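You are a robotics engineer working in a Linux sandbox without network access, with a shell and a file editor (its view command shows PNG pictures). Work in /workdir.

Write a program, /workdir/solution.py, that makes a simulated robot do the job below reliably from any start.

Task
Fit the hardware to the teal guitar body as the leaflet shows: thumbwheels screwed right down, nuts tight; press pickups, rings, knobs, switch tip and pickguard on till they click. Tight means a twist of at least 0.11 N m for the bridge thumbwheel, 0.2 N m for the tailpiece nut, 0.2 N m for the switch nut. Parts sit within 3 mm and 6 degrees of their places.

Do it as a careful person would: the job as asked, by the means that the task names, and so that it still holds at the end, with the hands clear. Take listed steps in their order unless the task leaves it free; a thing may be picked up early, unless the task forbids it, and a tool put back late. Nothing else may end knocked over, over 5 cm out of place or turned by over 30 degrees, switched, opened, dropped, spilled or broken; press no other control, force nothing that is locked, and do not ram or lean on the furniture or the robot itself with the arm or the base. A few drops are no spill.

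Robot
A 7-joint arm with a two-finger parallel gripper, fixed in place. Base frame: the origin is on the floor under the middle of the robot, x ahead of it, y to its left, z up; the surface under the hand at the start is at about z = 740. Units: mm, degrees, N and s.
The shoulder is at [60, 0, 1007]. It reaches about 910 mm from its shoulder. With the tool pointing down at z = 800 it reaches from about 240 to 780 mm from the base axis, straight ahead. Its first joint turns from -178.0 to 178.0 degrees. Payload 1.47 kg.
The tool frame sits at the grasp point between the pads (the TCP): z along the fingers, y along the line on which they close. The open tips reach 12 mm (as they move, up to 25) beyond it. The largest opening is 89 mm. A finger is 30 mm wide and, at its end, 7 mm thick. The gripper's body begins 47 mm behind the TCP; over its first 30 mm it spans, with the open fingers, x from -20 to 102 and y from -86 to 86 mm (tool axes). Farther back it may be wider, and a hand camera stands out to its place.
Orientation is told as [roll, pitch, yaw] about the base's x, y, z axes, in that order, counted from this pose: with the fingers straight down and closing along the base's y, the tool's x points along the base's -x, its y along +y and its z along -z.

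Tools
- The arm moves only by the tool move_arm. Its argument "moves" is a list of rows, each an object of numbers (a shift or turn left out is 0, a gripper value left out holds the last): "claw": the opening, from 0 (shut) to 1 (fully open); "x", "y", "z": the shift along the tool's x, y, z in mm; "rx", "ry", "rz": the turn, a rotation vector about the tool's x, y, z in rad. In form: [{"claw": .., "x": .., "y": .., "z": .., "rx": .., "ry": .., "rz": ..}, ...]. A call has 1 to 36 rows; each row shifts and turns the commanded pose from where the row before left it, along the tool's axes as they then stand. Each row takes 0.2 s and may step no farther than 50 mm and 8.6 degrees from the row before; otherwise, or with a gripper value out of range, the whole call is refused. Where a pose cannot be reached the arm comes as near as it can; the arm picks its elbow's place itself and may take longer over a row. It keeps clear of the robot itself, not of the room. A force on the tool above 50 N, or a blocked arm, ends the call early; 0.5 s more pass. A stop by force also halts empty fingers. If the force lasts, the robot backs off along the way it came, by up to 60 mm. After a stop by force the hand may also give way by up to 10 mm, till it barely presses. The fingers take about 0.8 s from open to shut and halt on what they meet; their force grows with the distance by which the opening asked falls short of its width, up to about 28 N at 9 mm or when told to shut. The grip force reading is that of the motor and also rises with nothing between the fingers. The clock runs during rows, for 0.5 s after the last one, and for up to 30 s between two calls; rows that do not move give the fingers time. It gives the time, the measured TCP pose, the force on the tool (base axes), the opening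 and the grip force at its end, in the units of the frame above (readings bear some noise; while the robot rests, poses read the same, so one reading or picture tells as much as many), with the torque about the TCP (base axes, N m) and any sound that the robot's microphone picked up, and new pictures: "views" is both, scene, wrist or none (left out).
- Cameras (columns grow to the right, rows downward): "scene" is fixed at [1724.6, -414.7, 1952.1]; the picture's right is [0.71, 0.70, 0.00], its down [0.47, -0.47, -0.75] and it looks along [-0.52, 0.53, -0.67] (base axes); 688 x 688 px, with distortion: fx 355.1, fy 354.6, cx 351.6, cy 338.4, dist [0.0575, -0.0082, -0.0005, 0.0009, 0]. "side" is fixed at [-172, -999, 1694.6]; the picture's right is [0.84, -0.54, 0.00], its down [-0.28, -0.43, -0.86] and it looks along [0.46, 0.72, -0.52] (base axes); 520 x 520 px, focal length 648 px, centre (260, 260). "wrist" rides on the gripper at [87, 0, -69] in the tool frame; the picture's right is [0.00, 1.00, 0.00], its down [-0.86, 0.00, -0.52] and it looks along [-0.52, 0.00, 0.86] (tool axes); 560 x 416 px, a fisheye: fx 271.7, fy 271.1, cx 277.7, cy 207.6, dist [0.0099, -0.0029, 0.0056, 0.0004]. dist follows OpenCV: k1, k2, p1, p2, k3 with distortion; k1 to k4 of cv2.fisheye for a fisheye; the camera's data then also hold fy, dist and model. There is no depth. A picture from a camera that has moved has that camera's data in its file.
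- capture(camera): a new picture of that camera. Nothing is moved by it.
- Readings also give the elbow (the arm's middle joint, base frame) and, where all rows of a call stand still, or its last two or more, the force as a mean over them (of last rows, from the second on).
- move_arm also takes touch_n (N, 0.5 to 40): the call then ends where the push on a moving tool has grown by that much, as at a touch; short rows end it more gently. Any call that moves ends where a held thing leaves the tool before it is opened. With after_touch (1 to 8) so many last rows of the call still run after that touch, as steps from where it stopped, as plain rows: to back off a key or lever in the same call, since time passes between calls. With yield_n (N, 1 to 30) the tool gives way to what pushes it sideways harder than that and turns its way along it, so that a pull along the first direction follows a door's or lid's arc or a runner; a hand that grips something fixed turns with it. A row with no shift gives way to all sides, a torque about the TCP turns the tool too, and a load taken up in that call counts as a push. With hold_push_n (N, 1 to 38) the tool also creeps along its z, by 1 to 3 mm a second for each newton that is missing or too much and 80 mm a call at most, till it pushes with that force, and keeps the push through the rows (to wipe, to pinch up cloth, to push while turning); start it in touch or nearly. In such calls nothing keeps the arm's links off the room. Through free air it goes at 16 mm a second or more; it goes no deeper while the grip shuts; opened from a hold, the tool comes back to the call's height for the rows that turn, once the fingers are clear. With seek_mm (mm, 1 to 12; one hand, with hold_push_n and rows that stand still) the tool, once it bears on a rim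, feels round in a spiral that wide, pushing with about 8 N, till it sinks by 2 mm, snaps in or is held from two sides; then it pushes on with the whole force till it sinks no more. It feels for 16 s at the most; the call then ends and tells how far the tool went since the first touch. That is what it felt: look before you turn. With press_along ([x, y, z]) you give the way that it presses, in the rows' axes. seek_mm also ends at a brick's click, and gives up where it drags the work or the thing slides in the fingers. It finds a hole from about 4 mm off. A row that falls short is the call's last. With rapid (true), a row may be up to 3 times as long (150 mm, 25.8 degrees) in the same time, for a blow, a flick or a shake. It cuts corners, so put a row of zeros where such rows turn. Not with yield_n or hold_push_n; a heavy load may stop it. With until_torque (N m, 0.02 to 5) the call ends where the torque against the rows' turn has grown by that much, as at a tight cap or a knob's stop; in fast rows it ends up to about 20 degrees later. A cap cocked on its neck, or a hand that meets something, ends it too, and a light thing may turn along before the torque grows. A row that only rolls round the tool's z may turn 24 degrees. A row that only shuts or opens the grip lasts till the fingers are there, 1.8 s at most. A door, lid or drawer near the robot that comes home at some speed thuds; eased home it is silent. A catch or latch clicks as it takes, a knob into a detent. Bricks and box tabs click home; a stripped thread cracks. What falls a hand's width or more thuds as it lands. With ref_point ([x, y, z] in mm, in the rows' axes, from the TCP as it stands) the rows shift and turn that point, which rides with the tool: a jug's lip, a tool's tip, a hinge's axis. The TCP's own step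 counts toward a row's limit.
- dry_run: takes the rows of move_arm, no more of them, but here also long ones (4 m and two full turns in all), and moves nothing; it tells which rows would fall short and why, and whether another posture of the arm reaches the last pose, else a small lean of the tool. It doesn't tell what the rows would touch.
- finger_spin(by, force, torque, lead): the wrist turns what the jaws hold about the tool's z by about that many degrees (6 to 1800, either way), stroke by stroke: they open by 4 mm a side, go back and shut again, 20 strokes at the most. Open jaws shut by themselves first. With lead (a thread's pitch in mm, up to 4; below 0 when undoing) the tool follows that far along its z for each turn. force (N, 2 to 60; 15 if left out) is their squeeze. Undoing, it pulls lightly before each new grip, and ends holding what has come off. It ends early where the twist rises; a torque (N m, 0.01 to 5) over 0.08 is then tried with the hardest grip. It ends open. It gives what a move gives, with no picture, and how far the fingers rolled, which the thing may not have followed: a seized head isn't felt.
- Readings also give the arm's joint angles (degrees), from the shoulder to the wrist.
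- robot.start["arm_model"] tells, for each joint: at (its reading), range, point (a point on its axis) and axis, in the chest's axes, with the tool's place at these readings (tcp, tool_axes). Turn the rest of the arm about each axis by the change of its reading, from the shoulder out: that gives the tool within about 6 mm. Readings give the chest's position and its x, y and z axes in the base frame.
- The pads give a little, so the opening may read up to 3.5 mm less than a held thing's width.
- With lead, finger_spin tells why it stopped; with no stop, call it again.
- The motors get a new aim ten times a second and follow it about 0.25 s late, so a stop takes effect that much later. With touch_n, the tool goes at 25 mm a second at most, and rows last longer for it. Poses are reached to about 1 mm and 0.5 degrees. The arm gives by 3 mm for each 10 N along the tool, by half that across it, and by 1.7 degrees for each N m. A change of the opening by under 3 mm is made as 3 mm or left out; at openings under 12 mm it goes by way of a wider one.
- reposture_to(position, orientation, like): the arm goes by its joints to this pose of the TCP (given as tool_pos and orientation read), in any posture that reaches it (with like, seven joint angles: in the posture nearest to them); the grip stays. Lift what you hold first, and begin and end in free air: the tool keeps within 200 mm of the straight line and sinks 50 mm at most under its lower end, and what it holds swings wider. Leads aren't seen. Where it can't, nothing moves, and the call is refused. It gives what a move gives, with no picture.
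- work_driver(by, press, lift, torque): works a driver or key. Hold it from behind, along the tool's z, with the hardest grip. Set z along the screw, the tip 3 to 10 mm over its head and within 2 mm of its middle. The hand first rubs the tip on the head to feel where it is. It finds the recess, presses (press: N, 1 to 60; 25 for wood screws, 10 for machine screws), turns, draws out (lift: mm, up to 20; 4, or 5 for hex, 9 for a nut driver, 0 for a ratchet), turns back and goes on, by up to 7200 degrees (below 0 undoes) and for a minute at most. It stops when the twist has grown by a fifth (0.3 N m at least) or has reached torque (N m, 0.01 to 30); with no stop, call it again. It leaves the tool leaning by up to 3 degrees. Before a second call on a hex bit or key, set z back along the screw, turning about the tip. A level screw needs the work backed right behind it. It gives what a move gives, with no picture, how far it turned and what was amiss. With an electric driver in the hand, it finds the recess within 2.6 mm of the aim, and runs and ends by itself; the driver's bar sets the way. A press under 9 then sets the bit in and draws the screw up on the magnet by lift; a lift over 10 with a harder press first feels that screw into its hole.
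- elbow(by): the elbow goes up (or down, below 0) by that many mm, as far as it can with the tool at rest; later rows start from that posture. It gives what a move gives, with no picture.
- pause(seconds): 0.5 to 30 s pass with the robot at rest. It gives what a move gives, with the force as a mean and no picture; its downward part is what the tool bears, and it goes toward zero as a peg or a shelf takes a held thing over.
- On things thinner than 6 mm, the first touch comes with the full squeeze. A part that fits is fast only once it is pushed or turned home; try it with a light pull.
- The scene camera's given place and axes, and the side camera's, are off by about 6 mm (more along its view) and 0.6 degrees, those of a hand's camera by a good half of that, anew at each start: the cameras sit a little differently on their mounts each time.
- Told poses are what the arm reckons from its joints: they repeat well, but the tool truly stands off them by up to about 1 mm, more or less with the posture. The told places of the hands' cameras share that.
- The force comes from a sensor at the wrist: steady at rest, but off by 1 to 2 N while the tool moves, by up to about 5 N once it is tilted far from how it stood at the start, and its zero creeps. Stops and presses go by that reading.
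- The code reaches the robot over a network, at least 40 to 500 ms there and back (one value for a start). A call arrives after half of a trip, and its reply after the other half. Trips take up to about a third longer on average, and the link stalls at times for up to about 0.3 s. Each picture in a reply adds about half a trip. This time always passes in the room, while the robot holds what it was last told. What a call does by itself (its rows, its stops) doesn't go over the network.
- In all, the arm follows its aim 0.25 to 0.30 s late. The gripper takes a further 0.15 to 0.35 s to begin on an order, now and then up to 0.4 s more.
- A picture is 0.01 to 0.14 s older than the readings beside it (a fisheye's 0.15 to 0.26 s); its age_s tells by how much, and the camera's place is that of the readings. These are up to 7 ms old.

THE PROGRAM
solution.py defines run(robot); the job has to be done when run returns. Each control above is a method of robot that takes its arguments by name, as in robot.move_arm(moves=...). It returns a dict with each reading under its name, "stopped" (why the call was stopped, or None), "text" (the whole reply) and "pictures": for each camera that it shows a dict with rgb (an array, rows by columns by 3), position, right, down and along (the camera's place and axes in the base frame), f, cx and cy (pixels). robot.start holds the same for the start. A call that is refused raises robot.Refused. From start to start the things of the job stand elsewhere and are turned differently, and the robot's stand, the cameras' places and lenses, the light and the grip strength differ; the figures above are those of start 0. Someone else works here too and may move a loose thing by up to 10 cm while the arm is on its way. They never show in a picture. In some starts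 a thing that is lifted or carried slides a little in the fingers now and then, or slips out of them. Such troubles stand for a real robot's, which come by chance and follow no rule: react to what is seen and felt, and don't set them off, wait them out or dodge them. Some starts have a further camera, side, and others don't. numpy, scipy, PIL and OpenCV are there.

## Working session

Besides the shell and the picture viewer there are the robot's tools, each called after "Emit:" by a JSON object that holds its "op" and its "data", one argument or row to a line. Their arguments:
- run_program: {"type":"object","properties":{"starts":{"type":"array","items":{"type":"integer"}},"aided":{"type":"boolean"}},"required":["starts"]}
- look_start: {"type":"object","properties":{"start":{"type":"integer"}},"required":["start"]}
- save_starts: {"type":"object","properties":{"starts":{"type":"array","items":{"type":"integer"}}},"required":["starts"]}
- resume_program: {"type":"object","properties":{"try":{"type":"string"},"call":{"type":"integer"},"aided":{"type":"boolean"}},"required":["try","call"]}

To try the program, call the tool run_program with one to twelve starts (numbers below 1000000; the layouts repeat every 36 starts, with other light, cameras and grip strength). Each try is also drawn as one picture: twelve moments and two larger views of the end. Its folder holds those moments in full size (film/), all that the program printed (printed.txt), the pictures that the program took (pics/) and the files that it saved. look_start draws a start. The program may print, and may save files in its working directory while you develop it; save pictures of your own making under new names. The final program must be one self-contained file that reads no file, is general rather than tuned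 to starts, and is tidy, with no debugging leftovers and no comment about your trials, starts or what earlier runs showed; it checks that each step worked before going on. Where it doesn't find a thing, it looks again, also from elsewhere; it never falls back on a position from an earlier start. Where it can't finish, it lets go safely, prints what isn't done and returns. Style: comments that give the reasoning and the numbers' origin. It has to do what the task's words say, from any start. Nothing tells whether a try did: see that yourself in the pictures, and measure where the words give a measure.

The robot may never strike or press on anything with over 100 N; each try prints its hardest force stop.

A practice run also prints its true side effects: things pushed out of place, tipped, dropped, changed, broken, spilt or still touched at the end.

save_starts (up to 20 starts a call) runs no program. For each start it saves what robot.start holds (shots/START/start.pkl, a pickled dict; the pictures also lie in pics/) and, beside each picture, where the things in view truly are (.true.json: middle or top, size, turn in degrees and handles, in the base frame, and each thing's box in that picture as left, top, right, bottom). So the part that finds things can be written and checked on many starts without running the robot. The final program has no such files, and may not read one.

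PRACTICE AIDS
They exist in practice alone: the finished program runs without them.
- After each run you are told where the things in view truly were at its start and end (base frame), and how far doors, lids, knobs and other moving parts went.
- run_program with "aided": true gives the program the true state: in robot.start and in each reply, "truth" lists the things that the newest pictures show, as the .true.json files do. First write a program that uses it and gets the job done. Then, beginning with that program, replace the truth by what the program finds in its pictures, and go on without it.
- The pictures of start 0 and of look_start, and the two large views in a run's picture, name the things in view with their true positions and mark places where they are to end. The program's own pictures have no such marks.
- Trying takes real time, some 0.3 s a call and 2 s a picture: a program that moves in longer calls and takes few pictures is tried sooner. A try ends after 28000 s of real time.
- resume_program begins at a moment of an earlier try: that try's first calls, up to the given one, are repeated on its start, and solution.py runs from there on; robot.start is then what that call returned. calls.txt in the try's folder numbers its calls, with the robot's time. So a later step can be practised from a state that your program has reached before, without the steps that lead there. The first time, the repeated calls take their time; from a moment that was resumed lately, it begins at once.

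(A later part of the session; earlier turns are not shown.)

```bash
cd /workdir; cat dev/p7_find.py dev/p8_scene.py; cat dev/harness.py dev/lg.sh
```

```text
from p6_grasp import *

BENCH, MAT, TRAY, TOP = 740.0, 744.0, 748.0, 784.0
COLOURS = {"thumbwheel": "pale", "tailpiece nut": "gold", "switch nut": "plain", "knob": "plain",
           "switch tip": "orange", "tailpiece": "gold", "bridge": "pale gold", "bridge pickup": "plain",
           "middle pickup": "pale", "neck pickup": "gold", "ring": "cream", "control plate": "pale", "pickguard": "pale"}
COUNTS = {"thumbwheel": 2, "tailpiece nut": 2, "knob": 3, "ring": 2}
# How a part may lie: turns about its own x (the long axis, or a diameter) from upright.
RESTS = {"thumbwheel": (0, 20, 40, 65, 90), "switch nut": (0, 20, 40, 65, 90),
         "tailpiece nut": (0, 20, 40, 65, 90, 115, 155, 180), "knob": (0, 20, 40, 70, 90, 110, 155, 180),
         "switch tip": (0, 70, 90, 110, 180), "ring": (0, 12), "control plate": (0,), "pickguard": (0, 180),
         "middle pickup": (0, 20, 70, 90, 110, 180)}
ROUND = ("thumbwheel", "switch nut", "tailpiece nut", "knob", "switch tip")
Part = collections.namedtuple("Part", "kind T quality hue merit")


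@functools.lru_cache(None)
def lies(kind):
    """Orientations to try, so close together that no corner moves by over 4.5 mm between two."""
    radius = np.linalg.norm(SHAPES[kind].points[:, :2], axis=1).max()
    found = []
    for tilt in RESTS.get(kind, (0, 15, 90, 180)):
        count = 20 * np.sin(np.radians(tilt)) + 1 if kind in ROUND else 2 * np.pi * radius / 4.5
        half = kind not in ROUND + ("control plate", "pickguard") and tilt % 180 == 0
        yaws = np.linspace(0, 180 if half else 360, int(count / (1 + half)), endpoint=False)
        found += [turn(Z, yaw) @ turn(X, tilt) for yaw in yaws]
    return found


def judge(pics, kind, found, floors=None):
    """A fit as a Part: its edges must show, its inside must have the part's colour, and it must rest on a floor."""
    core, hues, darkest = apply(found.T, SHAPES[kind].core), [], 1.0
    for pic in pics:
        pixels = pic.project(core)
        tint = pic.sample(pic.tint, pixels)[pic.clear(core, pixels)]
        if len(tint):
            hues += list(share(COLOURS[kind], tint))
            darkest = min(darkest, np.percentile(tint[:, 2], 25))
    hue = float(np.mean(hues)) if hues else 0.0
    if COLOURS[kind] == "plain":
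        # Black parts mirror the lamp and may look grey, but not from all sides.
        hue *= 0.6 + 0.4 * ramp(darkest, -0.6, -1.3)
    merit = found.evidence * hue ** 2
    if floors is not None:
        foot = apply(found.T, SHAPES[kind].points)[:, 2].min()
        merit *= 0.2 + 0.8 * ramp(max(min(floors) - foot, foot - max(floors)), 5, 2)
    return Part(kind, found.T, found.quality, hue, merit)


def search(pics, kind, spot, floors, radius=8, keep=6):
    """Fits of a part that lies near a spot, the best first."""
    shape = SHAPES[kind]
    steps = np.arange(-radius, radius + 0.1, 2.0)
    shifts = np.stack(np.meshgrid(steps, steps, np.subtract(floors, floors[0])), -1).reshape(-1, 3)
    centre, views = np.r_[spot[:2], floors[0] + 8], []
    for pic in pics:
        hue = share(COLOURS[kind], pic.tint)
        edges = pic.grain * (0.3 + 0.7 * cv2.dilate(hue, np.ones((5, 5))))
        moved = np.round(pic.project(centre + shifts) - pic.project(centre)) @ (1, 560)
        views.append((pic, hue.ravel(), edges.ravel(), moved.astype(int)[:, None]))
    seeds = []
    for R in lies(kind):
        T = pose(np.r_[spot[:2] - (R @ shape.middle)[:2], floors[0] - (shape.points @ R[2]).min()], R)
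        fits_edges = fits_hue = 0
        for pic, hue, edges, moved in views:
            shown = shape.facing(apply(inv(T), pic.camera[:3, 3]))
            index = shown[::len(shown) // 70 + 1]
            points = shape.points[index]
            pixels, ahead, core = np.split(pic.project(apply(T, np.r_[points, points + 0.1 * shape.spans[index], shape.core[:30]])),
                                           [len(index), 2 * len(index)])
            along = np.conj((unit(ahead - pixels) @ (1, 1j)) ** 2).astype(np.complex64)
            at = lambda p: (np.round(p) @ (1, 560)).astype(int) + moved
            fits_edges -= (edges.take(at(pixels), mode="clip") @ along).real * np.linalg.norm(shape.spans[shown], axis=1).sum() ** 0.5 / len(index)
            fits_hue += hue.take(at(core), mode="clip").mean(1)
        score = fits_edges * fits_hue ** 2
        seeds.append((score.max(), shifted(T, shifts[score.argmax()])))
    seeds.sort(key=lambda seed: -seed[0])
    tilts = [round(T[2, 2], 2) for _, T in seeds]
    seeds = [T for k, (_, T) in enumerate(seeds) if k < keep or tilts[:k].count(tilts[k]) < keep // 3]

    def refine(T):
        return judge(pics, kind, fit(pics, shape, T, (4, 3, 2, 2), (4, 4, 4, 10, 10, 10)), floors)

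    parts = [refine(T) for T in seeds]
    # A fit can lock on to a neighbouring edge, so the best one is shaken and fitted again.
    if max(part.quality * part.hue for part in parts) < 0.25:
        keep = 0
    for step in np.random.default_rng(0).normal(size=(2 * keep, 6)) * (2, 2, 3, 0.1, 0.1, 0.05):
        parts.append(refine(nudged(max(parts, key=lambda part: part.merit).T, step)))
    return sorted(parts, key=lambda part: -part.merit)


def dotted(pics, kind, T):
    """How strongly a pickup's row of poles shows on the face that is its top at T; None if no picture shows that face."""
    shown = []
    for pic, y, z in itertools.product(pics, (0,) if kind == "middle pickup" else (-9, 9), (26.6, 27.1, 27.6, 28.1, 28.6)):
        row = apply(T, [(x, y, z) for x in range(-30, 31, 5)])
        if unit(pic.camera[:3, 3] - row[6]) @ T[:3, 2] > 0.15:
            light = pic.sample(pic.tint, pic.project(row))[:, 2]
            shown.append(abs(np.median(light[1::2] - (light[:-1:2] + light[2::2]) / 2)))
    return max(shown, default=None)


def footings(kind, floors):
    """Heights that a part's lowest point may have over these floors."""
    return np.unique(np.add.outer(floors, (0, STILTS.get(kind, 0))))


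CELL = 2.0
GRID = np.stack(np.meshgrid(np.arange(250, 900, CELL), np.arange(-640, 640, CELL), indexing="ij"), -1)


def cells(points):
    """Column and row of points in the bench's maps."""
    return (np.asarray(points)[..., 1::-1] - GRID[0, 0, ::-1]) / CELL


def read(chart, point):
    """A map's value at a point."""
    return chart[tuple(np.clip(np.round(cells(point)[::-1]).astype(int), 0, np.subtract(chart.shape, 1)))]


def patch(diameter):
    size = 2 * round(diameter / CELL / 2) + 1
    return cv2.getStructuringElement(cv2.MORPH_ELLIPSE, (size, size))


def opened(mask, kernel):
    return cv2.morphologyEx(cv2.morphologyEx(mask.astype(np.uint8), cv2.MORPH_CLOSE, patch(4)), cv2.MORPH_OPEN, kernel)


def regions(mask):
    labels, count = ndimage.label(mask)
    return [labels == k + 1 for k in range(count)]


def zones(maps):
    """Three maps: what stands above the bench, the big pale things among that, and where loose parts are looked for."""
    raised = opened((maps["wood"] < 0.5) | (maps["felt"] > 0.2) | (maps["cream"] > 0.6), np.ones((49, 49), np.uint8))
    felt = opened(maps["felt"] > 0.5, patch(20))
    taken = cv2.morphologyEx((maps["teal"] > 0.5).astype(np.uint8), cv2.MORPH_CLOSE, patch(70))
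    bulky = np.zeros_like(taken)
    for region in regions(raised):
        if felt[region].mean() < 0.4:
            taken |= cv2.dilate(region.astype(np.uint8), patch(4)) & (1 - cv2.dilate(felt, patch(80)))
    for region in regions(opened(maps["plain"] > 0.5, patch(12))):
        if region.sum() * CELL ** 2 > 7500:
            bulky |= opened(ndimage.binary_fill_holes(region), patch(36))
    return raised, bulky, (1 - (taken | cv2.dilate(bulky, patch(20)))) * (GRID[..., 0] < 820) * (np.linalg.norm(GRID, axis=2) < 910)


def mosaic(pics, height, colours):
    """For each colour a map of the bench: its mean share in the pictures, laid out on a level."""
    points = np.dstack([GRID, np.broadcast_to(height, GRID.shape[:2])])
    maps, count = {c: np.zeros(GRID.shape[:2], np.float32) for c in colours}, np.zeros(GRID.shape[:2], np.float32)
    for pic in pics:
        rays = pic.camera[:3, 3] - points
        seen = np.hypot(rays[..., 0], rays[..., 1]) < 1.3 * rays[..., 2]
        pixels = pic.project(points[seen])
        clear = pic.clear(points[seen], pixels)
        seen[seen] = clear
        tint, weight = pic.sample(pic.tint, pixels[clear]), (300 / np.linalg.norm(rays[seen], axis=1)) ** 3
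        count[seen] += weight
        for colour in colours:
            maps[colour][seen] += weight * share(colour, tint)
    return {c: m / np.maximum(count, 1e-3) for c, m in maps.items()}, count > 0


def paint(chart, shape, T, value=None):
    """Raises a map, under each piece of a shape, to the value (or else to the piece's top)."""
    for solid in shape.solids:
        corners = apply(T, solid.corners)
        mask = np.zeros(chart.shape, np.uint8)
        cv2.fillConvexPoly(mask, cv2.convexHull(np.round(cells(corners)).astype(np.int32)), 1)
        np.maximum(chart, corners[:, 2].max() if value is None else value, out=chart, where=mask > 0)
    return chart


def likely_spots(chart, kind, count):
    """Where a colour map shows a patch of about the part's outline, with other colours round it."""
    best = np.full(chart.shape, -1.0)
    for yaw in (0,) if kind in ROUND else range(0, 180, 10):
        mask = paint(np.zeros((101, 101)), SHAPES[kind], pose(np.r_[GRID[50, 50], 0], turn(Z, yaw)), 1)
        rim = cv2.dilate(mask, patch(14)) - cv2.dilate(mask, patch(4))
        best = np.maximum(best, cv2.filter2D(chart, -1, mask / mask.sum() - 0.8 * rim / rim.sum()))
    spots = []
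    while len(spots) < count and best.max() > 0.18:
        spots.append(GRID[np.unravel_index(best.argmax(), best.shape)])
        best[np.linalg.norm(GRID - spots[-1], axis=2) < (16 if kind in ROUND else 25)] = 0
    return spots


def best_views(pics, point, count=4):
    near = sorted(pics, key=lambda pic: np.linalg.norm(pic.camera[:3, 3] - point))
    around = point + rect(30, 30, 0)
    return [pic for pic in near if pic.clear(around, pic.project(around)).all()][:count]


def overlap(a, b):
    core = apply(inv(b.T) @ a.T, SHAPES[a.kind].core)
    return np.mean(np.max([s.depth(core) for s in SHAPES[b.kind].solids], 0) > -2) > 0.2


# Large parts are told first and wiped from the maps; parts that look alike compete in one round.
ROUNDS = (("control plate", "pickguard", "neck pickup", "ring"), ("tailpiece", "bridge pickup", "middle pickup", "bridge"), ROUND)


def identify(pics, maps, free, wanted, floors, known=()):
    """Finds up to wanted[kind] parts in the cells that are free, other than the known ones."""
    parts = []
    for kinds in ROUNDS:
        rivals = []
        for kind in (k for k in kinds if wanted.get(k)):
            for spot in likely_spots(maps[COLOURS[kind]] * free, kind, wanted[kind] + (7 if kind in ROUND else 4)):
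                views = best_views(pics, np.r_[spot, floors[-1]])
                if len(views) > 1:
                    rivals.append(search(views, kind, spot, footings(kind, floors), keep=3)[0])
        for part in sorted(rivals, key=lambda part: -part.merit * part.quality ** 2):
            if (part.quality > 0.42 and part.hue > 0.4 and sum(p.kind == part.kind for p in parts) < wanted[part.kind]
                    and not any(overlap(part, p) or overlap(p, part) for p in [*parts, *known])):
                parts.append(part)
                free = free * (1 - cv2.dilate(paint(np.zeros(free.shape), SHAPES[part.kind], part.T, 1), patch(4)))
    return parts
from p7_find import *

# The outline of the body's top in its own frame (neck towards -y), traced from close pictures.
OUTLINE = np.array([
    (-104, 167), (-128, 140), (-140, 90), (-133, 31), (-117, -28), (-113, -80), (-115, -124), (-107, -150), (-98, -160),
    (-68, -148), (-46, -153), (-30, -193), (-27, -194), (-25, -134), (27, -134), (28, -194), (47, -164), (68, -166),
    (88, -190), (106, -183), (117, -137), (102, -46), (102, -23), (123, 49), (130, 87), (128, 116), (116, 147),
    (92, 170), (60, 182), (6, 189), (-52, 185), (-81, 178)], float)
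STRAP_BUTTON = Shape([block(14, 18, -30, -12, (0, 196))])
BOX = 822.0   # rim of the box beside the trays


def outline_map(chart, B, value, corner=(0, 0)):
    points = cells(apply(B, np.c_[OUTLINE, 0 * OUTLINE[:, 0]])) - corner
    return cv2.fillPoly(chart, [np.round(points).astype(np.int32)], value)


def match_body(pics):
    """A rough pose of the body: its outline, less the bare wood of the cavities, laid over the teal."""
    maps, seen = mosaic(pics, TOP, ["teal"])
    chart, best = (maps["teal"] - 0.4) * seen, (0, None)
    for yaw in range(-180, 180, 3):
        B = pose(np.r_[GRID[115, 115], TOP], turn(Z, yaw))
        mask = outline_map(np.zeros((231, 231), np.float32), B, 1)
        for y, w in CAVITIES:
            cv2.fillConvexPoly(mask, np.round(cells(apply(B, rect(71, w, 0, (0, y))))).astype(np.int32), -1)
        score = cv2.filter2D(chart.astype(np.float32), -1, mask, borderType=cv2.BORDER_CONSTANT)
        if score.max() > best[0]:
            best = score.max(), pose(np.r_[GRID[np.unravel_index(score.argmax(), score.shape)], TOP], B[:3, :3])
    # Half of the top in view scores some 6000.
    return best[1] if best[0] > 2500 else None


def middle(part):
    return apply(part.T, SHAPES[part.kind].middle)


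def flat(T, centre):
    """The pose, turned upright about a point of its own."""
    R = align(T[:3, 2], Z) @ T[:3, :3]
    return pose(apply(T, centre) - R @ centre, R)


class Scene:
    """What is known of the bench: the body, the parts on it, the loose parts and the lie of the land."""

    def __init__(self, arm):
        self.arm, self.B = arm, None
        self.fitted, self.loose = [], []
        self.land = np.full(GRID.shape[:2], BENCH)
        self.bumps = []   # (shape, pose) of fingertips that met something unforeseen

    def assembly(self):
        return [(SHAPES[kind], self.B @ D) for kind, D in self.fitted]

    def find_body(self):
        """Finds the body by its colour, then by its posts and cavities; the first time, these also place the camera."""
        arm, first = self.arm, self.B is None
        pics = [arm.look()] if first else []
        if first:
            # The bench between the robot and the work is bare: its wood is the reference for all colours.
            bare = np.dstack([GRID[10:85:3, 195:445:3], np.full((25, 84), BENCH)])
            arm.eye.wood = np.median(log_colour(pics[0].sample(pics[0].rgb, pics[0].project(bare))), (0, 1))
        for y in (0, 0, 200, -200):
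            if y or not pics:
                pics = arm.orbit(np.array((520, y, BENCH)), 260)
            rough = match_body(pics)
            if rough is not None:
                pics = arm.orbit(apply(rough, (-35, 30, 0)), 125, (-135, -45, 45, 135))
                if self.fit_body(pics, [rough, match_body(pics)], first):
                    return
            pics = []
        raise Trouble("the body isn't found")

    def fit_body(self, pics, guesses, calibrate):
        eye, tries = self.arm.eye, []
        for B, shift in itertools.product([B for B in guesses if B is not None], [(0, 0, 0), *rect(10, 10, 0)]):
            if calibrate:
                eye.mount = MOUNT
            others = [(SHAPES[kind], B @ D) for kind, D in self.fitted]
            found = fit(pics, BODY, shifted(B, shift), (14, 10, 8, 6, 4, 3, 2, 2), (20, 20, 0.2, 0.3, 0.3, 10),
                        others=others, eye=eye if calibrate else None)
            tries.append((found, eye.mount))
        found, eye.mount = max(tries, key=lambda t: t[0].quality)
        note("body", found.T, found.quality, eye.mount)
        if found.quality > 0.45:
            self.B = found.T
        return found.quality > 0.45

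    def follow_body(self, pics, others=()):
        """The body lies loose: checks that it is still there, and takes up small shifts."""
        found = fit(pics, BODY, self.B, (6, 4, 3, 2, 2), (3, 3, 0.05, 0.05, 0.05, 0.5), others=self.assembly() + list(others))
        note("follow", inv(self.B) @ found.T, found.quality)
        if found.quality > 0.33:
            self.B = found.T
        return found.quality > 0.33

    def survey(self, wanted, look_number=0):
        """Pictures of the whole bench from above, and the wanted parts in them; each new look is from elsewhere."""
        arm, pics = self.arm, []
        dx, dy = [(0, 0), (40, -50), (-40, 50)][look_number % 3]
        for x, y in ((430, -330), (630, -330), (430, 0), (575, 0), (430, 330), (630, 330)):
            pics += arm.orbit(np.array((x + dx * (x < 500), self.B[1, 3] + y + dy * np.sign(y), BENCH + 5)), 215)
        if not self.follow_body(pics[6:12]):
            self.find_body()
        colours = set(COLOURS.values()) | {"wood", "teal", "felt"}
        maps, _ = mosaic(pics, TRAY + 4, colours)
        raised, bulky, free = zones(maps)
        self.chart_land(raised, bulky)
        self.loose = identify(pics, maps, free, wanted, (BENCH, MAT, TRAY))
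        # What has slipped out of the hand may lie on the mat, on the body or in a cavity, or across posts and fitted parts.
        fitted = [Part(kind, self.B @ D, 1, 1, 1) for kind, D in self.fitted]
        top = outline_map(np.zeros(GRID.shape[:2]), self.B, 1)
        for area, floors in (((self.land == MAT) * (1 - top), (MAT,)), (top, np.add(TOP, (-12, 0, 4))), (top, np.add(TOP, (10, 16, 22)))):
            missing = wanted - collections.Counter(part.kind for part in self.loose)
            if missing:
                for part in (p for p in fitted + self.loose if p.kind in missing):
                    area = area * (1 - paint(np.zeros(area.shape), SHAPES[part.kind], part.T, 1))
                maps, _ = mosaic(pics, np.median(floors) + 5, {COLOURS[kind] for kind in missing})
                self.loose[:0] = identify(pics, maps, area, missing, floors, fitted + self.loose)
        note("survey", *[f"\n    {p.kind} {middle(p).round().tolist()} tilt {angle(p.T[:3, 2], Z):.0f} q {p.quality:.2f} {p.hue:.2f}" for p in self.loose], "missing", dict(wanted - collections.Counter(p.kind for p in self.loose)))

    def chart_land(self, raised, bulky):
        x, y = np.moveaxis(GRID - self.B[:2, 3], -1, 0)
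        # The body's cork mat ends 20 mm beyond it. Round a tray's felt runs a wooden rim, 5 mm wide.
        land = np.where(cv2.dilate(raised, patch(4)) > 0, MAT, BENCH)
        land[cv2.dilate(raised * (np.abs(y) > 222), patch(12)) > 0] = TRAY
        leaflet = (bulky > 0) & (x > 140) & (np.abs(y) < 330)
        land[(cv2.morphologyEx(bulky, cv2.MORPH_CLOSE, patch(100)) > 0) & (np.abs(y) > 330)] = BOX
        if leaflet.any():
            # The leaflet leans back by 1 in 4 from its foot.
            foot = x[leaflet].min() - 4
            sides = y[leaflet & (x < foot + 35)]
            behind = (x > foot) & (y > sides.min() - 6) & (y < sides.max() + 6)
            land[behind] = BENCH + 4 * (x[behind] - foot)
        self.land = land
        self.arm.tall = np.dstack([GRID, land])[::3, ::3][land[::3, ::3] > CRUISE]

    def heights(self, skip=None):
        """A height map of the bench with all that is on it."""
        chart = outline_map(self.land.copy(), self.B, TOP)
        for y, w in CAVITIES:
            cv2.fillConvexPoly(chart, np.round(cells(apply(self.B, rect(67, w - 4, 0, (0, y))))).astype(np.int32), TOP - 12)
        loose = [(SHAPES[p.kind], p.T) for p in self.loose if p is not skip]
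        for shape, T in [(BODY, self.B), (STRAP_BUTTON, self.B)] + self.assembly() + loose + self.bumps:
            paint(chart, shape, T)
        return chart

    def obstacles(self, point, skip=None):
        """Points of the height map round a place: all within reach of the fingers, fewer farther out."""
        points = np.dstack([GRID, self.heights(skip)])
        distance = np.abs(GRID - point[:2]).max(2)
        points_far = points[::4, ::4][(distance[::4, ::4] > 75) & (distance[::4, ::4] < 280)]
        return np.r_[points[distance <= 75], points_far]

    def clearing(self):
        """The roomiest place on the bare bench in front of the robot."""
        room = np.minimum(ndimage.distance_transform_edt(self.heights() < BENCH + 1) * CELL, 110)
        score = room - 0.15 * np.linalg.norm((GRID - (400, 0)) * (6, 1), axis=2)
        return np.r_[GRID[np.unravel_index(score.argmax(), score.shape)], BENCH]

    def close_look(self, part):
        """The part's pose from close by, or None if it isn't there any more."""
        point, kind = middle(part), part.kind
        pics = self.arm.orbit(point)
        foot = apply(part.T, SHAPES[kind].points)[:, 2].min()
        floors = footings(kind, (BENCH, MAT, TRAY)) if foot < TOP - 18 else np.add(foot, (-4, 0, 4))
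        fits = search(pics, kind, point, floors, radius=10)
        best = max(fits + [judge(pics, kind, fit(pics, SHAPES[kind], part.T, (4, 3, 2, 2), (4, 4, 4, 10, 10, 10)), floors)],
                   key=lambda p: p.merit)
        note("close", kind, best.T, best.quality, best.hue)
        if best.quality < 0.33 or best.hue < 0.35:
            return None
        T = best.T
        if kind.endswith("pickup"):
            # Top and bottom have much the same outline, but only the top has poles. A bare face reads under 0.07.
            flipped = T @ pose((0, 0, 27.2), turn(X, 180))
            note("dots", dotted(pics, kind, T), dotted(pics, kind, flipped))
            T = max((T, flipped), key=lambda U: dotted(pics, kind, U) or 0.07)
        if kind in ("thumbwheel", "switch nut", "ring") and T[2, 2] < 0:
            T = T @ pose(2 * SHAPES[kind].middle, turn(X, 180))
        return best._replace(T=T)
"development harness: logs notes and calls"
import os; os.environ['OMP_NUM_THREADS']=os.environ['OPENBLAS_NUM_THREADS']='1'
import sys, time, pickle, traceback, fcntl, resource
from p9_job import *
import p8_scene
cv2.setNumThreads(1)
np.set_printoptions(precision=2,suppress=True,linewidth=250)
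def show(T): return np.r_[T[:3,3],Rotation.from_matrix(T[:3,:3]).as_euler('xyz',degrees=True)]
def fmt(t):
    if isinstance(t,np.ndarray) and t.shape==(4,4): return '('+' '.join('%.1f'%v for v in show(t))+')'
    if isinstance(t,np.ndarray): return '['+' '.join('%.1f'%v for v in t.ravel())+']'
    if isinstance(t,(float,np.floating)): return '%.2f'%t
    return str(t)
class Tap:
    "counts and logs the robot's calls"
    def __init__(s,robot,log): s.r=robot; s.start=robot.start; s.Refused=robot.Refused; s.n=0; s.t=0; s.log=log; s.last=robot.start; s.truth=robot.start.get('truth'); s.all=open('all.txt','w',buffering=1)
    def __getattr__(s,name):
        def f(**kw):
            try: r=getattr(s.r,name)(**kw)
            except s.Refused as e: print(f'#{s.n} {name} REFUSED {e}',file=s.log); raise
            s.n+=1; s.t=r.get('time_s',s.t)
            if name=='capture': s.truth=r.get('truth'); return r
            s.last=r
            print(f"#{s.n} t{s.t:.0f} {name} n={len(kw.get('moves',()))} {' '.join(f'{k}={v}' for k,v in kw.items() if k not in ('moves','position','orientation','like','press_along'))} p={fmt(np.array(r['tool_pos']))} o={fmt(np.array(r['orientation']))} F={fmt(np.array(r['force']))} w={r['grip_width']} {str(r['stopped'] or '')[:60]}",file=s.all)
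            extra=[l for l in r['text'].split('\n') if l and not l.startswith(('time_s','tool_pos','orientation','force','mean force','torque','grip','joint','elbow','chest','truth','stops so far')) and 'as was asked' not in l and 'shut on nothing' not in l]
            if extra: print(f"#{s.n} t{s.t:.0f} {name} p={fmt(np.array(r['tool_pos']))} F={fmt(np.array(r['force']))} w={r['grip_width']}",' | '.join(extra)[:260].replace('; the commanded pose is now the measured one',''),file=s.log)
            return r
        return f
def begin(robot):
    log=open('log.txt','w',buffering=1); tap=Tap(robot,log); t0=time.time()
    def hook(*a):
        if a[0]=='=====': save(a[-1],tap); a=a[:-1]+('real %.0f cpu %.0f MB %d'%(time.time()-t0,time.process_time(),resource.getrusage(0).ru_maxrss//1024),)
        if a[0]=='hand':
            T=a[-1]; m=apply(T,SHAPES[a[1]].middle); near=sorted(tap.truth or [],key=lambda t:np.linalg.norm(t['centre']-m))
            a=a[:-1]+((np.array(near[0]['centre'])-m,near[0]['tilt']) if near and np.linalg.norm(near[0]['centre']-m)<25 else ())
        if a[0]=='spin' and tap.n>130: a=a[:1]+a[2:]
        print(f'#{tap.n} t{tap.t:.0f}',*map(fmt,a),file=log)
    NOTES.append(hook)
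    return tap,log
def state(job):
    sc=job.scene
    return dict(mount=job.arm.eye.mount,wood=job.arm.eye.wood,offsets=job.arm.offsets[-20:],B=sc.B,fitted=list(sc.fitted),loose=[tuple(p) for p in sc.loose],land=sc.land.astype('float16'),tall=job.arm.tall)
def save(job,tap): pickle.dump(state(job),open(f'state{tap.n:04d}.pkl','wb'))
def restore(job,path):
    d=pickle.load(open(path,'rb')); sc=job.scene; a=job.arm
    a.eye.mount,a.eye.wood,a.offsets,sc.B,sc.fitted,sc.land,a.tall=d['mount'],d['wood'],d['offsets'],d['B'],d['fitted'],d['land'].astype(float),d['tall']; sc.loose=[Part(*p) for p in d['loose']]
def start_number(): return int(os.getcwd().split('start')[-1].split('_')[0])
def runpic(run,n,state,width=88.8):
    import json
    d=json.load(open(f'/workdir/runs/{run}/pics/{n:03d}_wrist.json')); d['rgb']=cv2.imread(f'/workdir/runs/{run}/pics/{n:03d}_wrist.png')[...,::-1]
    eye=Eye(); eye.mount,eye.wood=state['mount'],state['wood']; return Picture(d,width,eye)
#!/bin/bash
# lg.sh run from to : compact log between call numbers
awk -v a=${2:-0} -v b=${3:-99999} '/^#/{n=substr($1,2)+0} n>=a&&n<=b' /workdir/runs/$1/log.txt | grep -vE '^    |trying again| spin |follow \(-?0\.. -?0\.. .* 0\.[5-9]' | sed 's/-0\.0 /0 /g; s/ 0\.0 / 0 /g' | cut -c1-${W:-210}
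```

```bash
cd /workdir; grep -n "TROUBLE\|=====\|Stopped\|fitted" runs/019_start433/log.txt | cut -c1-150; echo; grep -n "TROUBLE\|=====\|Stopped\|fitted" runs/019_start435/log.txt | cut -c1-150
```

```text
2:#10 t13 ===== thumbwheel real 27 cpu 8 MB 157
35:#90 t266 ===== thumbwheel real 472 cpu 46 MB 281
53:#159 t482 ===== tailpiece real 769 cpu 49 MB 281
69:#232 t605 ===== bridge real 870 cpu 52 MB 281
80:#273 t673 ===== tailpiece nut real 924 cpu 53 MB 281
95:#313 t896 ===== tailpiece nut real 1358 cpu 54 MB 281
110:#353 t1140 ===== bridge pickup real 1862 cpu 55 MB 281
128:#433 t1275 ===== middle pickup real 2066 cpu 57 MB 281
146:#511 t1410 ===== neck pickup real 2232 cpu 60 MB 281
164:#592 t1555 ===== ring real 2405 cpu 63 MB 281
175:#645 t1642 TROUBLE the ring doesn't click
188:#694 t1717 ===== ring real 2682 cpu 67 MB 281
199:#735 t1789 ===== control plate real 2771 cpu 68 MB 281
210:#777 t1858 ===== switch nut real 2836 cpu 71 MB 281
225:#817 t2102 ===== knob real 3394 cpu 72 MB 281
236:#861 t2174 ===== knob real 3512 cpu 73 MB 281
248:#897 t2240 ===== knob real 3603 cpu 74 MB 281
259:#942 t2314 ===== switch tip real 3734 cpu 75 MB 281
280:#1042 t2491 ===== pickguard real 3940 cpu 79 MB 281
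291:All the hardware is fitted.

2:#10 t11 ===== thumbwheel real 26 cpu 8 MB 154
35:#91 t251 ===== thumbwheel real 449 cpu 45 MB 285
48:#131 t408 ===== tailpiece real 682 cpu 46 MB 285
52:#145 t430 TROUBLE the hand met something on its way down
70:#224 t556 ===== bridge real 812 cpu 51 MB 285
86:#294 t666 ===== tailpiece nut real 901 cpu 54 MB 285
101:#334 t878 ===== tailpiece nut real 1293 cpu 54 MB 285
109:#357 t918 TROUBLE the part slipped out of the fingers
141:#446 t1246 ===== bridge pickup real 1905 cpu 80 MB 285
153:#497 t1322 ===== middle pickup real 2039 cpu 82 MB 285
171:#575 t1446 ===== neck pickup real 2189 cpu 84 MB 285
183:#624 t1520 ===== ring real 2297 cpu 85 MB 285
194:#677 t1599 TROUBLE the ring doesn't click
207:#734 t1675 TROUBLE the ring doesn't click
220:#794 t1757 TROUBLE the ring doesn't click
233:#853 t1835 TROUBLE the ring doesn't click
246:#913 t1922 TROUBLE the ring doesn't click
259:#975 t2005 TROUBLE the ring doesn't click
272:#1033 t2081 TROUBLE the ring doesn't click
285:#1091 t2160 TROUBLE the ring doesn't click
288:Stopped: the ring doesn't get home.
289:Not fitted: ring, ring, control plate, switch nut, knob, knob, knob, switch tip, pickguard.
```

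```bash
cd /workdir; dev/lg.sh 019_start435 624 735; echo; awk '/^#/{n=substr($1,2)+0} n>=648&&n<=678' runs/019_start435/all.txt | cut -c1-170; echo; dev/lg.sh 019_start433 592 735
```

```text
#624 t1520 ===== ring real 2297 cpu 85 MB 285
#633 t1532 close ring (665.7 -237.7 747.9 0.4 0.1 142.1) 0.72 0.71
#633 t1532 plan ring 1.02 [7.4] 8 (665.7 -237.6 763.4 -180.0 0 -127.9) (664.2 51.2 800.1 -179.9 0 90.1)
#639 t1542 still (-0.3 0.1 -0.1 -0.2 0 0.1) 0.78 0.78
#643 t1548 down 0.88 [8.2] [-1.4 0.2 0.7]
#644 t1550 gripped 82.10
#650 t1561 hand ring (0.2 0.4 -1.0 -0.1 -0.1 -0.1) 0.77 (0.2 0.2 -1.2 -0.2 0 -0.2) 0.78 TRUTH [-0.4 0.1 -1.5] 0
#656 t1571 touch (0.4 25.3 1.7 -0.1 0 -0.1) [-2.6 0.3 3.2]
#674 t1594 push [-0.1 0.5 -2.2] [-7.2 -0.9 43.2] False
#677 t1599 TROUBLE the ring doesn't click
#685 t1608 inspect ring (0.3 -0.1 0.7 -0.1 -0.1 -0.2) 0.65 0.48
#692 t1617 close ring (664.9 51.0 785.4 -0.5 -0.4 -0.3) 0.55 0.56
#692 t1617 plan ring 0.93 [8.0] 8 (664.9 51.0 800.4 -180.0 0 89.7) (664.6 51.3 799.5 -179.9 0.1 90.1)
#697 t1624 still (0.2 -0.4 0.1 -0.7 0 0.1) 0.61 0.21
#701 t1630 down 0.57 [7.9] [-1.4 0.6 0.6]
#702 t1632 gripped 82.10
#708 t1638 hand ring (0.3 -0.4 -0.2 -0.3 -0.3 -0.7) 0.74 (0.3 -0.5 -0.2 -0.4 -0.3 -0.7) 0.74 TRUTH [-0.6 -1.0 -0.2] 1
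#713 t1647 touch (-0.2 25.0 1.5 -0.2 -0.3 0.1) [1.0 1.6 1.6]
#731 t1670 push [-0.3 0.2 -2.2] [-9.7 -0.8 44.8] False
#734 t1675 TROUBLE the ring doesn't click

#648 t1559 move_arm n=1  p=[663.6 51.5 844.7] o=[0.0 0.0 -90.3] F=[-1.3 0.3 0.5] w=82.1 
#649 t1561 move_arm n=7 touch_n=4 p=[664.0 50.5 824.0] o=[0.0 0.0 -90.3] F=[-1.4 0.1 0.7] w=82.1 
#651 t1563 move_arm n=5  p=[664.6 49.5 819.2] o=[0.0 0.0 -90.3] F=[-1.4 0.2 0.5] w=82.1 
#652 t1564 move_arm n=3  p=[663.9 50.4 819.1] o=[-0.3 0.5 -89.8] F=[-1.3 0.3 0.6] w=82.1 
#653 t1565 move_arm n=3  p=[663.6 49.5 819.1] o=[0.0 0.0 -90.3] F=[-1.5 0.5 0.7] w=82.1 
#654 t1567 move_arm n=3  p=[664.5 50.1 818.1] o=[0.0 0.0 -90.3] F=[-1.4 0.5 0.4] w=82.1 
#655 t1570 move_arm n=12 touch_n=3.0 p=[664.3 50.0 801.4] o=[0.0 0.0 -90.3] F=[-1.4 0.3 0.9] w=82.1 stopped in row 12: the force on the tool changed by as much 
#656 t1571 move_arm n=3 touch_n=3.0 p=[664.4 50.1 801.4] o=[0.0 0.0 -90.3] F=[-1.5 0.1 0.9] w=82.1 stopped in row 3: the force on the tool changed by as much a
#657 t1572 move_arm n=3  p=[664.5 50.2 801.3] o=[0.0 0.1 -90.3] F=[-3.0 0.4 3.9] w=82.1 
#658 t1573 move_arm n=3  p=[664.6 50.3 801.3] o=[0.1 0.1 -90.3] F=[-5.0 0.2 7.1] w=82.1 
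#659 t1575 move_arm n=3  p=[664.6 50.3 801.3] o=[0.2 0.1 -90.3] F=[-5.3 0.5 9.6] w=82.1 
#660 t1576 move_arm n=3  p=[664.7 50.3 801.2] o=[0.2 0.1 -90.3] F=[-7.1 0.5 12.9] w=82.1 
#661 t1577 move_arm n=3  p=[664.7 50.4 801.2] o=[0.3 0.1 -90.3] F=[-7.6 -0.4 15.6] w=82.1 
#662 t1578 move_arm n=3  p=[664.7 50.3 801.2] o=[0.4 0.1 -90.3] F=[-7.7 -0.1 17.8] w=82.1 
#663 t1580 move_arm n=3  p=[664.6 50.3 801.1] o=[0.5 0.1 -90.3] F=[-7.5 0.5 20.1] w=82.1 
#664 t1581 move_arm n=3  p=[664.7 50.3 801.0] o=[0.6 0.1 -90.3] F=[-8.5 -0.2 22.8] w=82.1 
#665 t1582 move_arm n=3  p=[664.8 50.3 801.0] o=[0.8 0.2 -90.3] F=[-8.8 0.2 25.1] w=82.1 
#666 t1584 move_arm n=3  p=[664.8 50.3 800.6] o=[0.7 0.1 -90.3] F=[-9.4 0.2 26.9] w=82.1 
#667 t1585 move_arm n=3  p=[664.8 50.4 800.6] o=[0.7 0.1 -90.3] F=[-7.7 -0.1 29.1] w=82.1 
#668 t1586 move_arm n=3  p=[664.9 50.4 800.1] o=[0.5 0.1 -90.3] F=[-8.5 -0.2 32.1] w=82.1 
#669 t1587 move_arm n=3  p=[664.9 50.4 800.0] o=[0.5 0.1 -90.3] F=[-7.9 0.3 34.4] w=82.1 
#670 t1588 move_arm n=3  p=[665.0 50.4 799.8] o=[0.2 0.1 -90.3] F=[-7.4 -0.6 37.2] w=82.1 
#671 t1590 move_arm n=3  p=[664.9 50.4 799.8] o=[0.2 0.1 -90.3] F=[-6.3 0.0 38.1] w=82.1 
#672 t1591 move_arm n=3  p=[665.0 50.4 799.7] o=[0.1 0.1 -90.3] F=[-9.8 -0.3 42.8] w=82.1 
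#673 t1592 move_arm n=3  p=[664.7 50.6 799.7] o=[0.2 0.1 -90.3] F=[-6.9 -0.4 43.0] w=82.4 
#674 t1594 move_arm n=3  p=[664.3 50.6 799.2] o=[0.4 0.1 -90.3] F=[-10.0 -0.7 46.1] w=83.5 
#675 t1595 move_arm n=6  p=[664.5 50.5 800.5] o=[-0.1 0.0 -90.3] F=[-2.6 0.5 3.2] w=82.1 
#676 t1597 move_arm n=4  p=[664.4 50.3 799.0] o=[-0.1 0.0 -90.3] F=[-1.3 0.1 0.5] w=86.1 
#677 t1599 move_arm n=5  p=[664.4 50.3 824.0] o=[-0.1 0.0 -90.3] F=[-1.4 0.3 0.2] w=86.1 
#678 t1601 move_arm n=5  p=[664.3 50.0 848.8] o=[-0.1 0.0 -90.3] F=[-1.2 0.3 0.1] w=86.1 

#592 t1555 ===== ring real 2405 cpu 63 MB 281
#601 t1567 close ring (611.9 -380.7 748.2 0.3 -0.3 -0.2) 0.70 0.85
#601 t1567 plan ring 0.96 [7.7] 8 (611.9 -380.7 763.4 180.0 0 89.8) (613.8 -50.0 799.8 -179.8 0.1 89.9)
#607 t1582 still (0.1 -0.1 0.2 -0.3 0 -0.2) 0.80 0.47
#611 t1589 down 1.04 [8.2] [-0.2 0 0.5]
#612 t1591 gripped 81.80
#618 t1601 hand ring (0.1 -0.1 -0.5 -0.1 0 -0.2) 0.70 (0.1 -0.2 -0.6 -0.1 0 -0.2) 0.70 TRUTH [0.5 0.3 -0.9] 1
#625 t1613 touch (0.1 25.2 1.9 -0.1 -0.2 0.1) [-1.8 0.7 3.9]
#642 t1636 push [0.8 0.4 -1.9] [-8.3 0.4 44.9] False
#645 t1642 TROUBLE the ring doesn't click
#653 t1652 inspect ring (0.1 -0.2 0.9 -0.3 -0.1 -0.0) 0.64 0.55
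#660 t1662 close ring (613.5 -50.0 785.8 -0.4 0 -0.3) 0.56 0.63
#660 t1662 plan ring 0.73 [8.0] 4 (613.5 -50.0 808.9 -180.0 0 -0.3) (613.3 -49.8 807.7 179.9 0.2 -0.1)
#665 t1672 still (-0.4 0.1 -0.3 -0.3 0.4 0.2) 0.52 0.29
#669 t1679 down 0.38 [7.9] [-0.6 -0.1 0.5]
#670 t1681 gripped 50.20
#676 t1688 hand ring (-0.1 0 0 0 -0.1 -0.0) 0.72 (-0.1 0 0 0 -0.1 -0.0) 0.72 TRUTH [0.2 -0.1 -0.4] 1
#682 t1699 touch (-0.1 25.3 1.9 0.4 0.1 0.3) [-2.5 0.1 3.9]
#691 t1712 move_arm p=[614.0 -49.6 807.5] F=[-9.7 0.6 26.3] w=50.2 heard: snap
#691 t1712 push [-0.5 0.1 -1.6] [-7.1 0.5 22.3] True
#694 t1717 ===== ring real 2682 cpu 67 MB 281
#703 t1730 close ring (598.0 -467.6 748.5 0.1 0.2 97.9) 0.69 0.80
#703 t1730 plan ring 0.73 [8.0] 8 (598.0 -467.6 771.6 -180.0 0 97.9) (613.0 -164.0 807.9 179.9 0.2 -0.3)
#709 t1745 still (-0.2 0.4 -0.7 0 0.3 -0.0) 0.70 0.52
#712 t1750 down 0.42 [7.7] [-0.3 -0.2 0.1]
#713 t1752 gripped 50.20
#719 t1762 hand ring (0.0 0 -0.1 0 0.1 -0.1) 0.65 (0 0 -0.1 0 0.2 -0.1) 0.65 TRUTH [0.7 0.6 -1.0] 0
#725 t1773 touch (0.4 -89.1 1.6 0 0.1 -0.0) [-1.9 0.3 3.3]
#732 t1783 move_arm p=[613.9 -163.6 807.9] F=[-7.5 1.7 20.5] w=50.2 heard: snap
#732 t1783 push [-0.6 -0.1 -1.4] [-5.4 1.4 17.3] True
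#735 t1789 ===== control plate real 2771 cpu 68 MB 281
```

```bash
cd /workdir; awk '/^#/{n=substr($1,2)+0} n>=623&&n<=645' runs/019_start433/all.txt | cut -c1-130; echo;  awk '/^#/{n=substr($1,2)+0} n>=680&&n<=693' runs/019_start433/all.txt | cut -c1-130; grep -h "plan ring\|touch\| push" runs/019_start439/log.txt | grep -A2 "plan ring" | cut -c1-170; grep -h "plan ring" runs/019_start435/log.txt runs/016*/log.txt runs/017*/log.txt| cut -c1-170
```

```text
#623 t1610 move_arm n=12 touch_n=3.0 p=[613.5 -49.8 802.8] o=[-0.1 -0.1 -90.1] F=[0.2 1.1 0.4] w=81.8 stopped in row 10: the force
#624 t1612 move_arm n=4 touch_n=3.0 p=[613.3 -50.0 801.1] o=[-0.1 -0.1 -90.1] F=[-0.2 0.9 0.8] w=81.8 stopped in row 3: the force 
#625 t1613 move_arm n=3 touch_n=3.0 p=[613.5 -50.0 801.1] o=[-0.1 -0.1 -90.1] F=[-0.5 0.4 0.8] w=81.8 stopped in row 3: the force 
#626 t1614 move_arm n=3  p=[613.8 -49.8 801.0] o=[0.0 -0.1 -90.1] F=[-1.7 0.3 3.7] w=81.8 
#627 t1616 move_arm n=3  p=[614.1 -49.4 800.7] o=[0.0 -0.1 -90.1] F=[-4.0 0.5 7.6] w=81.8 
#628 t1617 move_arm n=3  p=[614.2 -49.5 800.7] o=[0.1 0.0 -90.1] F=[-4.8 1.1 10.7] w=81.8 
#629 t1618 move_arm n=3  p=[614.2 -49.4 800.6] o=[0.2 -0.1 -90.1] F=[-4.8 0.7 13.3] w=81.8 
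#630 t1620 move_arm n=3  p=[614.2 -49.4 800.6] o=[0.2 -0.1 -90.1] F=[-6.9 0.8 16.9] w=81.8 
#631 t1621 move_arm n=3  p=[614.2 -49.5 800.5] o=[0.3 -0.1 -90.0] F=[-7.5 1.8 19.9] w=81.8 
#632 t1622 move_arm n=3  p=[614.2 -49.4 800.5] o=[0.4 -0.1 -90.0] F=[-8.0 1.1 22.6] w=81.8 
#633 t1624 move_arm n=3  p=[614.2 -49.5 800.0] o=[0.5 -0.2 -90.0] F=[-8.2 0.6 24.7] w=81.8 
#634 t1625 move_arm n=3  p=[614.2 -49.6 799.7] o=[0.5 -0.1 -90.0] F=[-7.9 1.4 26.1] w=81.8 
#635 t1627 move_arm n=3  p=[614.2 -49.6 799.6] o=[0.4 -0.1 -90.0] F=[-7.3 0.7 29.2] w=81.8 
#636 t1628 move_arm n=3  p=[614.2 -49.6 799.3] o=[0.0 0.0 -90.0] F=[-8.9 0.9 33.5] w=81.8 
#637 t1630 move_arm n=3  p=[614.2 -49.6 799.3] o=[0.0 0.0 -90.0] F=[-6.1 0.9 33.3] w=81.8 
#638 t1631 move_arm n=3  p=[614.3 -49.6 799.3] o=[0.0 0.0 -90.0] F=[-6.4 0.9 35.2] w=81.8 
#639 t1632 move_arm n=3  p=[614.3 -49.6 799.2] o=[0.1 0.0 -90.0] F=[-6.3 1.3 36.9] w=81.8 
#640 t1634 move_arm n=3  p=[614.2 -49.6 799.2] o=[0.1 0.0 -90.0] F=[-5.2 1.6 40.6] w=81.8 
#641 t1635 move_arm n=3  p=[614.3 -49.6 799.2] o=[0.0 0.0 -90.0] F=[-8.6 1.0 46.5] w=81.8 
#642 t1636 move_arm n=3  p=[614.3 -49.6 799.2] o=[0.0 0.0 -90.0] F=[-10.2 1.0 48.8] w=81.8 
#643 t1638 move_arm n=6  p=[614.0 -49.7 799.8] o=[-0.2 -0.1 -90.1] F=[-1.8 0.5 3.5] w=81.8 
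#644 t1640 move_arm n=4  p=[614.0 -49.7 798.9] o=[-0.2 -0.1 -90.1] F=[-0.5 0.2 0.5] w=86.1 
#645 t1642 move_arm n=5  p=[613.9 -49.8 824.0] o=[-0.2 -0.1 -90.1] F=[-0.4 0.2 0.2] w=86.1 

#680 t1695 move_arm n=3  p=[614.7 -49.9 826.1] o=[0.2 -0.4 179.7] F=[-0.7 -0.3 0.3] w=50.2 
#681 t1698 move_arm n=12 touch_n=3.0 p=[614.6 -49.7 809.1] o=[-0.5 -0.5 -179.7] F=[-0.7 -0.1 0.8] w=50.2 stopped in row 11: the fo
#682 t1699 move_arm n=3 touch_n=3.0 p=[614.5 -49.7 809.1] o=[-0.5 -0.5 -179.7] F=[-0.6 -0.1 0.7] w=50.2 stopped in row 3: the forc
#683 t1700 move_arm n=3  p=[614.6 -49.7 809.0] o=[-0.5 -0.4 -179.7] F=[-2.2 0.0 3.7] w=50.2 
#684 t1702 move_arm n=3  p=[614.7 -49.7 808.9] o=[-0.4 -0.4 -179.7] F=[-4.2 0.2 7.4] w=50.2 
#685 t1703 move_arm n=3  p=[614.8 -49.7 808.8] o=[-0.4 -0.4 -179.7] F=[-6.3 0.4 11.2] w=50.2 
#686 t1705 move_arm n=3  p=[614.8 -49.6 808.8] o=[-0.4 -0.3 -179.8] F=[-6.4 0.0 13.8] w=50.2 
#687 t1706 move_arm n=3  p=[614.8 -49.7 808.7] o=[-0.4 -0.2 -179.7] F=[-7.0 0.7 16.7] w=50.2 
#688 t1707 move_arm n=3  p=[614.7 -49.6 808.7] o=[-0.3 -0.1 -179.8] F=[-7.1 0.2 19.5] w=50.2 
#689 t1709 move_arm n=3  p=[614.7 -49.7 808.6] o=[-0.4 0.0 -179.7] F=[-7.8 1.0 22.4] w=50.2 
#690 t1710 move_arm n=3  p=[614.9 -49.6 808.3] o=[-0.4 0.2 -179.7] F=[-8.2 0.5 25.3] w=50.2 
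#691 t1712 move_arm n=3  p=[614.0 -49.6 807.5] o=[-0.3 0.0 -179.7] F=[-9.7 0.6 26.3] w=50.2 
#692 t1714 move_arm n=6  p=[614.1 -49.6 807.5] o=[-0.4 -0.3 -179.7] F=[-2.5 0.9 0.7] w=50.2 
#693 t1716 move_arm n=4  p=[614.8 -49.8 806.9] o=[-0.4 -0.3 -179.7] F=[-0.3 0.0 0.3] w=54.1 
#824 t1787 plan ring 0.95 [7.8] 8 (657.7 -349.9 763.4 180.0 -0.0 -71.4) (663.6 -49.1 799.6 -179.8 0.1 90.3)
#844 t1821 touch (0.6 25.2 1.8 0.1 0.0 -0.3) [-0.5 0.1 2.9]
#862 t1843 push [-0.1 -0.2 -2.2] [-5.7 0.3 42.6] False
#880 t1866 plan ring 0.95 [7.8] 8 (663.2 -50.0 802.2 -180.0 0.0 -90.8) (663.5 -49.5 799.6 -179.8 0.1 90.2)
#902 t1902 touch (0.1 25.5 2.0 -0.0 -0.0 -0.0) [-1.6 0.5 3.5]
#920 t1924 push [0.6 0.2 -3.5] [-5.5 0.4 39.8] False
#938 t1946 plan ring 0.95 [7.8] 8 (663.7 -49.8 801.2 -180.0 0.0 -91.3) (663.5 -49.7 799.7 -179.8 0.1 90.3)
#959 t1982 touch (0.6 25.6 1.9 -0.1 -0.0 0.1) [-1.8 1.5 3.6]
#977 t2004 push [0.3 0.0 -1.9] [-6.0 0.3 42.4] False
#995 t2026 plan ring 0.94 [7.9] 8 (663.6 -49.7 800.6 180.0 -0.0 -89.7) (663.5 -49.6 799.7 -179.8 0.2 90.3)
#1017 t2063 touch (0.4 25.2 1.5 0.0 -0.2 0.2) [-0.7 0.3 2.3]
#1035 t2084 push [-0.2 -0.1 -2.4] [-8.0 0.2 44.7] False
#1053 t2107 plan ring 0.94 [7.9] 8 (663.1 -49.6 801.1 -180.0 -0.0 -89.5) (663.7 -49.5 799.7 -179.8 0.2 90.2)
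#1123 t2212 plan ring 0.96 [6.5] 8 (661.9 -52.8 825.9 -178.9 -6.8 81.8) (400.0 0.0 763.6 180.0 0.0 -150.0)
#1150 t2256 plan ring 0.97 [7.6] 8 (400.4 -0.8 755.4 180.0 -0.0 119.5) (664.2 -49.6 800.0 -179.8 0.2 90.2)
#1170 t2287 touch (0.5 25.2 1.7 0.1 -0.0 0.2) [-2.3 0.4 3.6]
#1188 t2309 push [0.4 0.1 -2.1] [-6.3 0.3 43.2] False
#1206 t2331 plan ring 1.02 [6.5] 8 (663.9 -53.8 815.1 167.7 -0.5 -179.9) (400.0 0.0 763.6 180.0 0.0 -150.0)
#1233 t2376 plan ring 0.94 [7.9] 8 (663.5 -49.1 800.8 180.0 -0.0 -89.6) (663.6 -49.5 799.7 -179.8 0.2 90.2)
#1255 t2410 touch (0.3 25.1 1.5 0.2 0.3 0.1) [-2.5 0.5 3.9]
#1273 t2431 push [0.3 0.0 -1.5] [-6.3 0.6 42.9] False
#633 t1532 plan ring 1.02 [7.4] 8 (665.7 -237.6 763.4 -180.0 -0.0 -127.9) (664.2 51.2 800.1 -179.9 0.0 90.1)
#692 t1617 plan ring 0.93 [8.0] 8 (664.9 51.0 800.4 -180.0 -0.0 89.7) (664.6 51.3 799.5 -179.9 0.1 90.1)
#749 t1693 plan ring 0.93 [8.0] 8 (664.1 50.8 800.5 -180.0 -0.0 90.1) (664.6 51.3 799.5 -179.9 0.1 90.1)
#810 t1775 plan ring 0.93 [8.0] 8 (664.1 50.7 800.5 180.0 0.0 89.7) (664.6 51.3 799.5 -179.9 0.1 90.1)
#868 t1853 plan ring 0.93 [8.0] 8 (664.2 51.0 800.6 -180.0 -0.0 -90.6) (664.6 51.5 799.5 -180.0 0.1 90.1)
#929 t1940 plan ring 0.93 [8.0] 8 (664.9 51.2 800.4 180.0 0.0 90.2) (664.8 51.3 799.5 -180.0 0.1 90.0)
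#991 t2023 plan ring 0.93 [8.0] 8 (664.6 50.9 800.4 180.0 0.0 90.1) (664.9 51.3 799.5 -180.0 0.1 90.0)
#1048 t2099 plan ring 0.92 [8.1] 8 (664.6 50.7 800.4 180.0 0.0 89.9) (664.8 51.4 799.5 -179.9 0.1 90.0)
#218 t394 plan ring 0.81 [7.4] 8 (654.3 -304.2 772.0 180.0 0.0 -66.6) (664.8 0.5 807.7 -179.8 0.2 -0.2)
#188 t315 plan ring 0.82 [7.3] 8 (612.2 -381.2 772.4 -180.0 -0.0 179.9) (614.2 -163.9 807.7 180.0 -0.3 -180.0)
```

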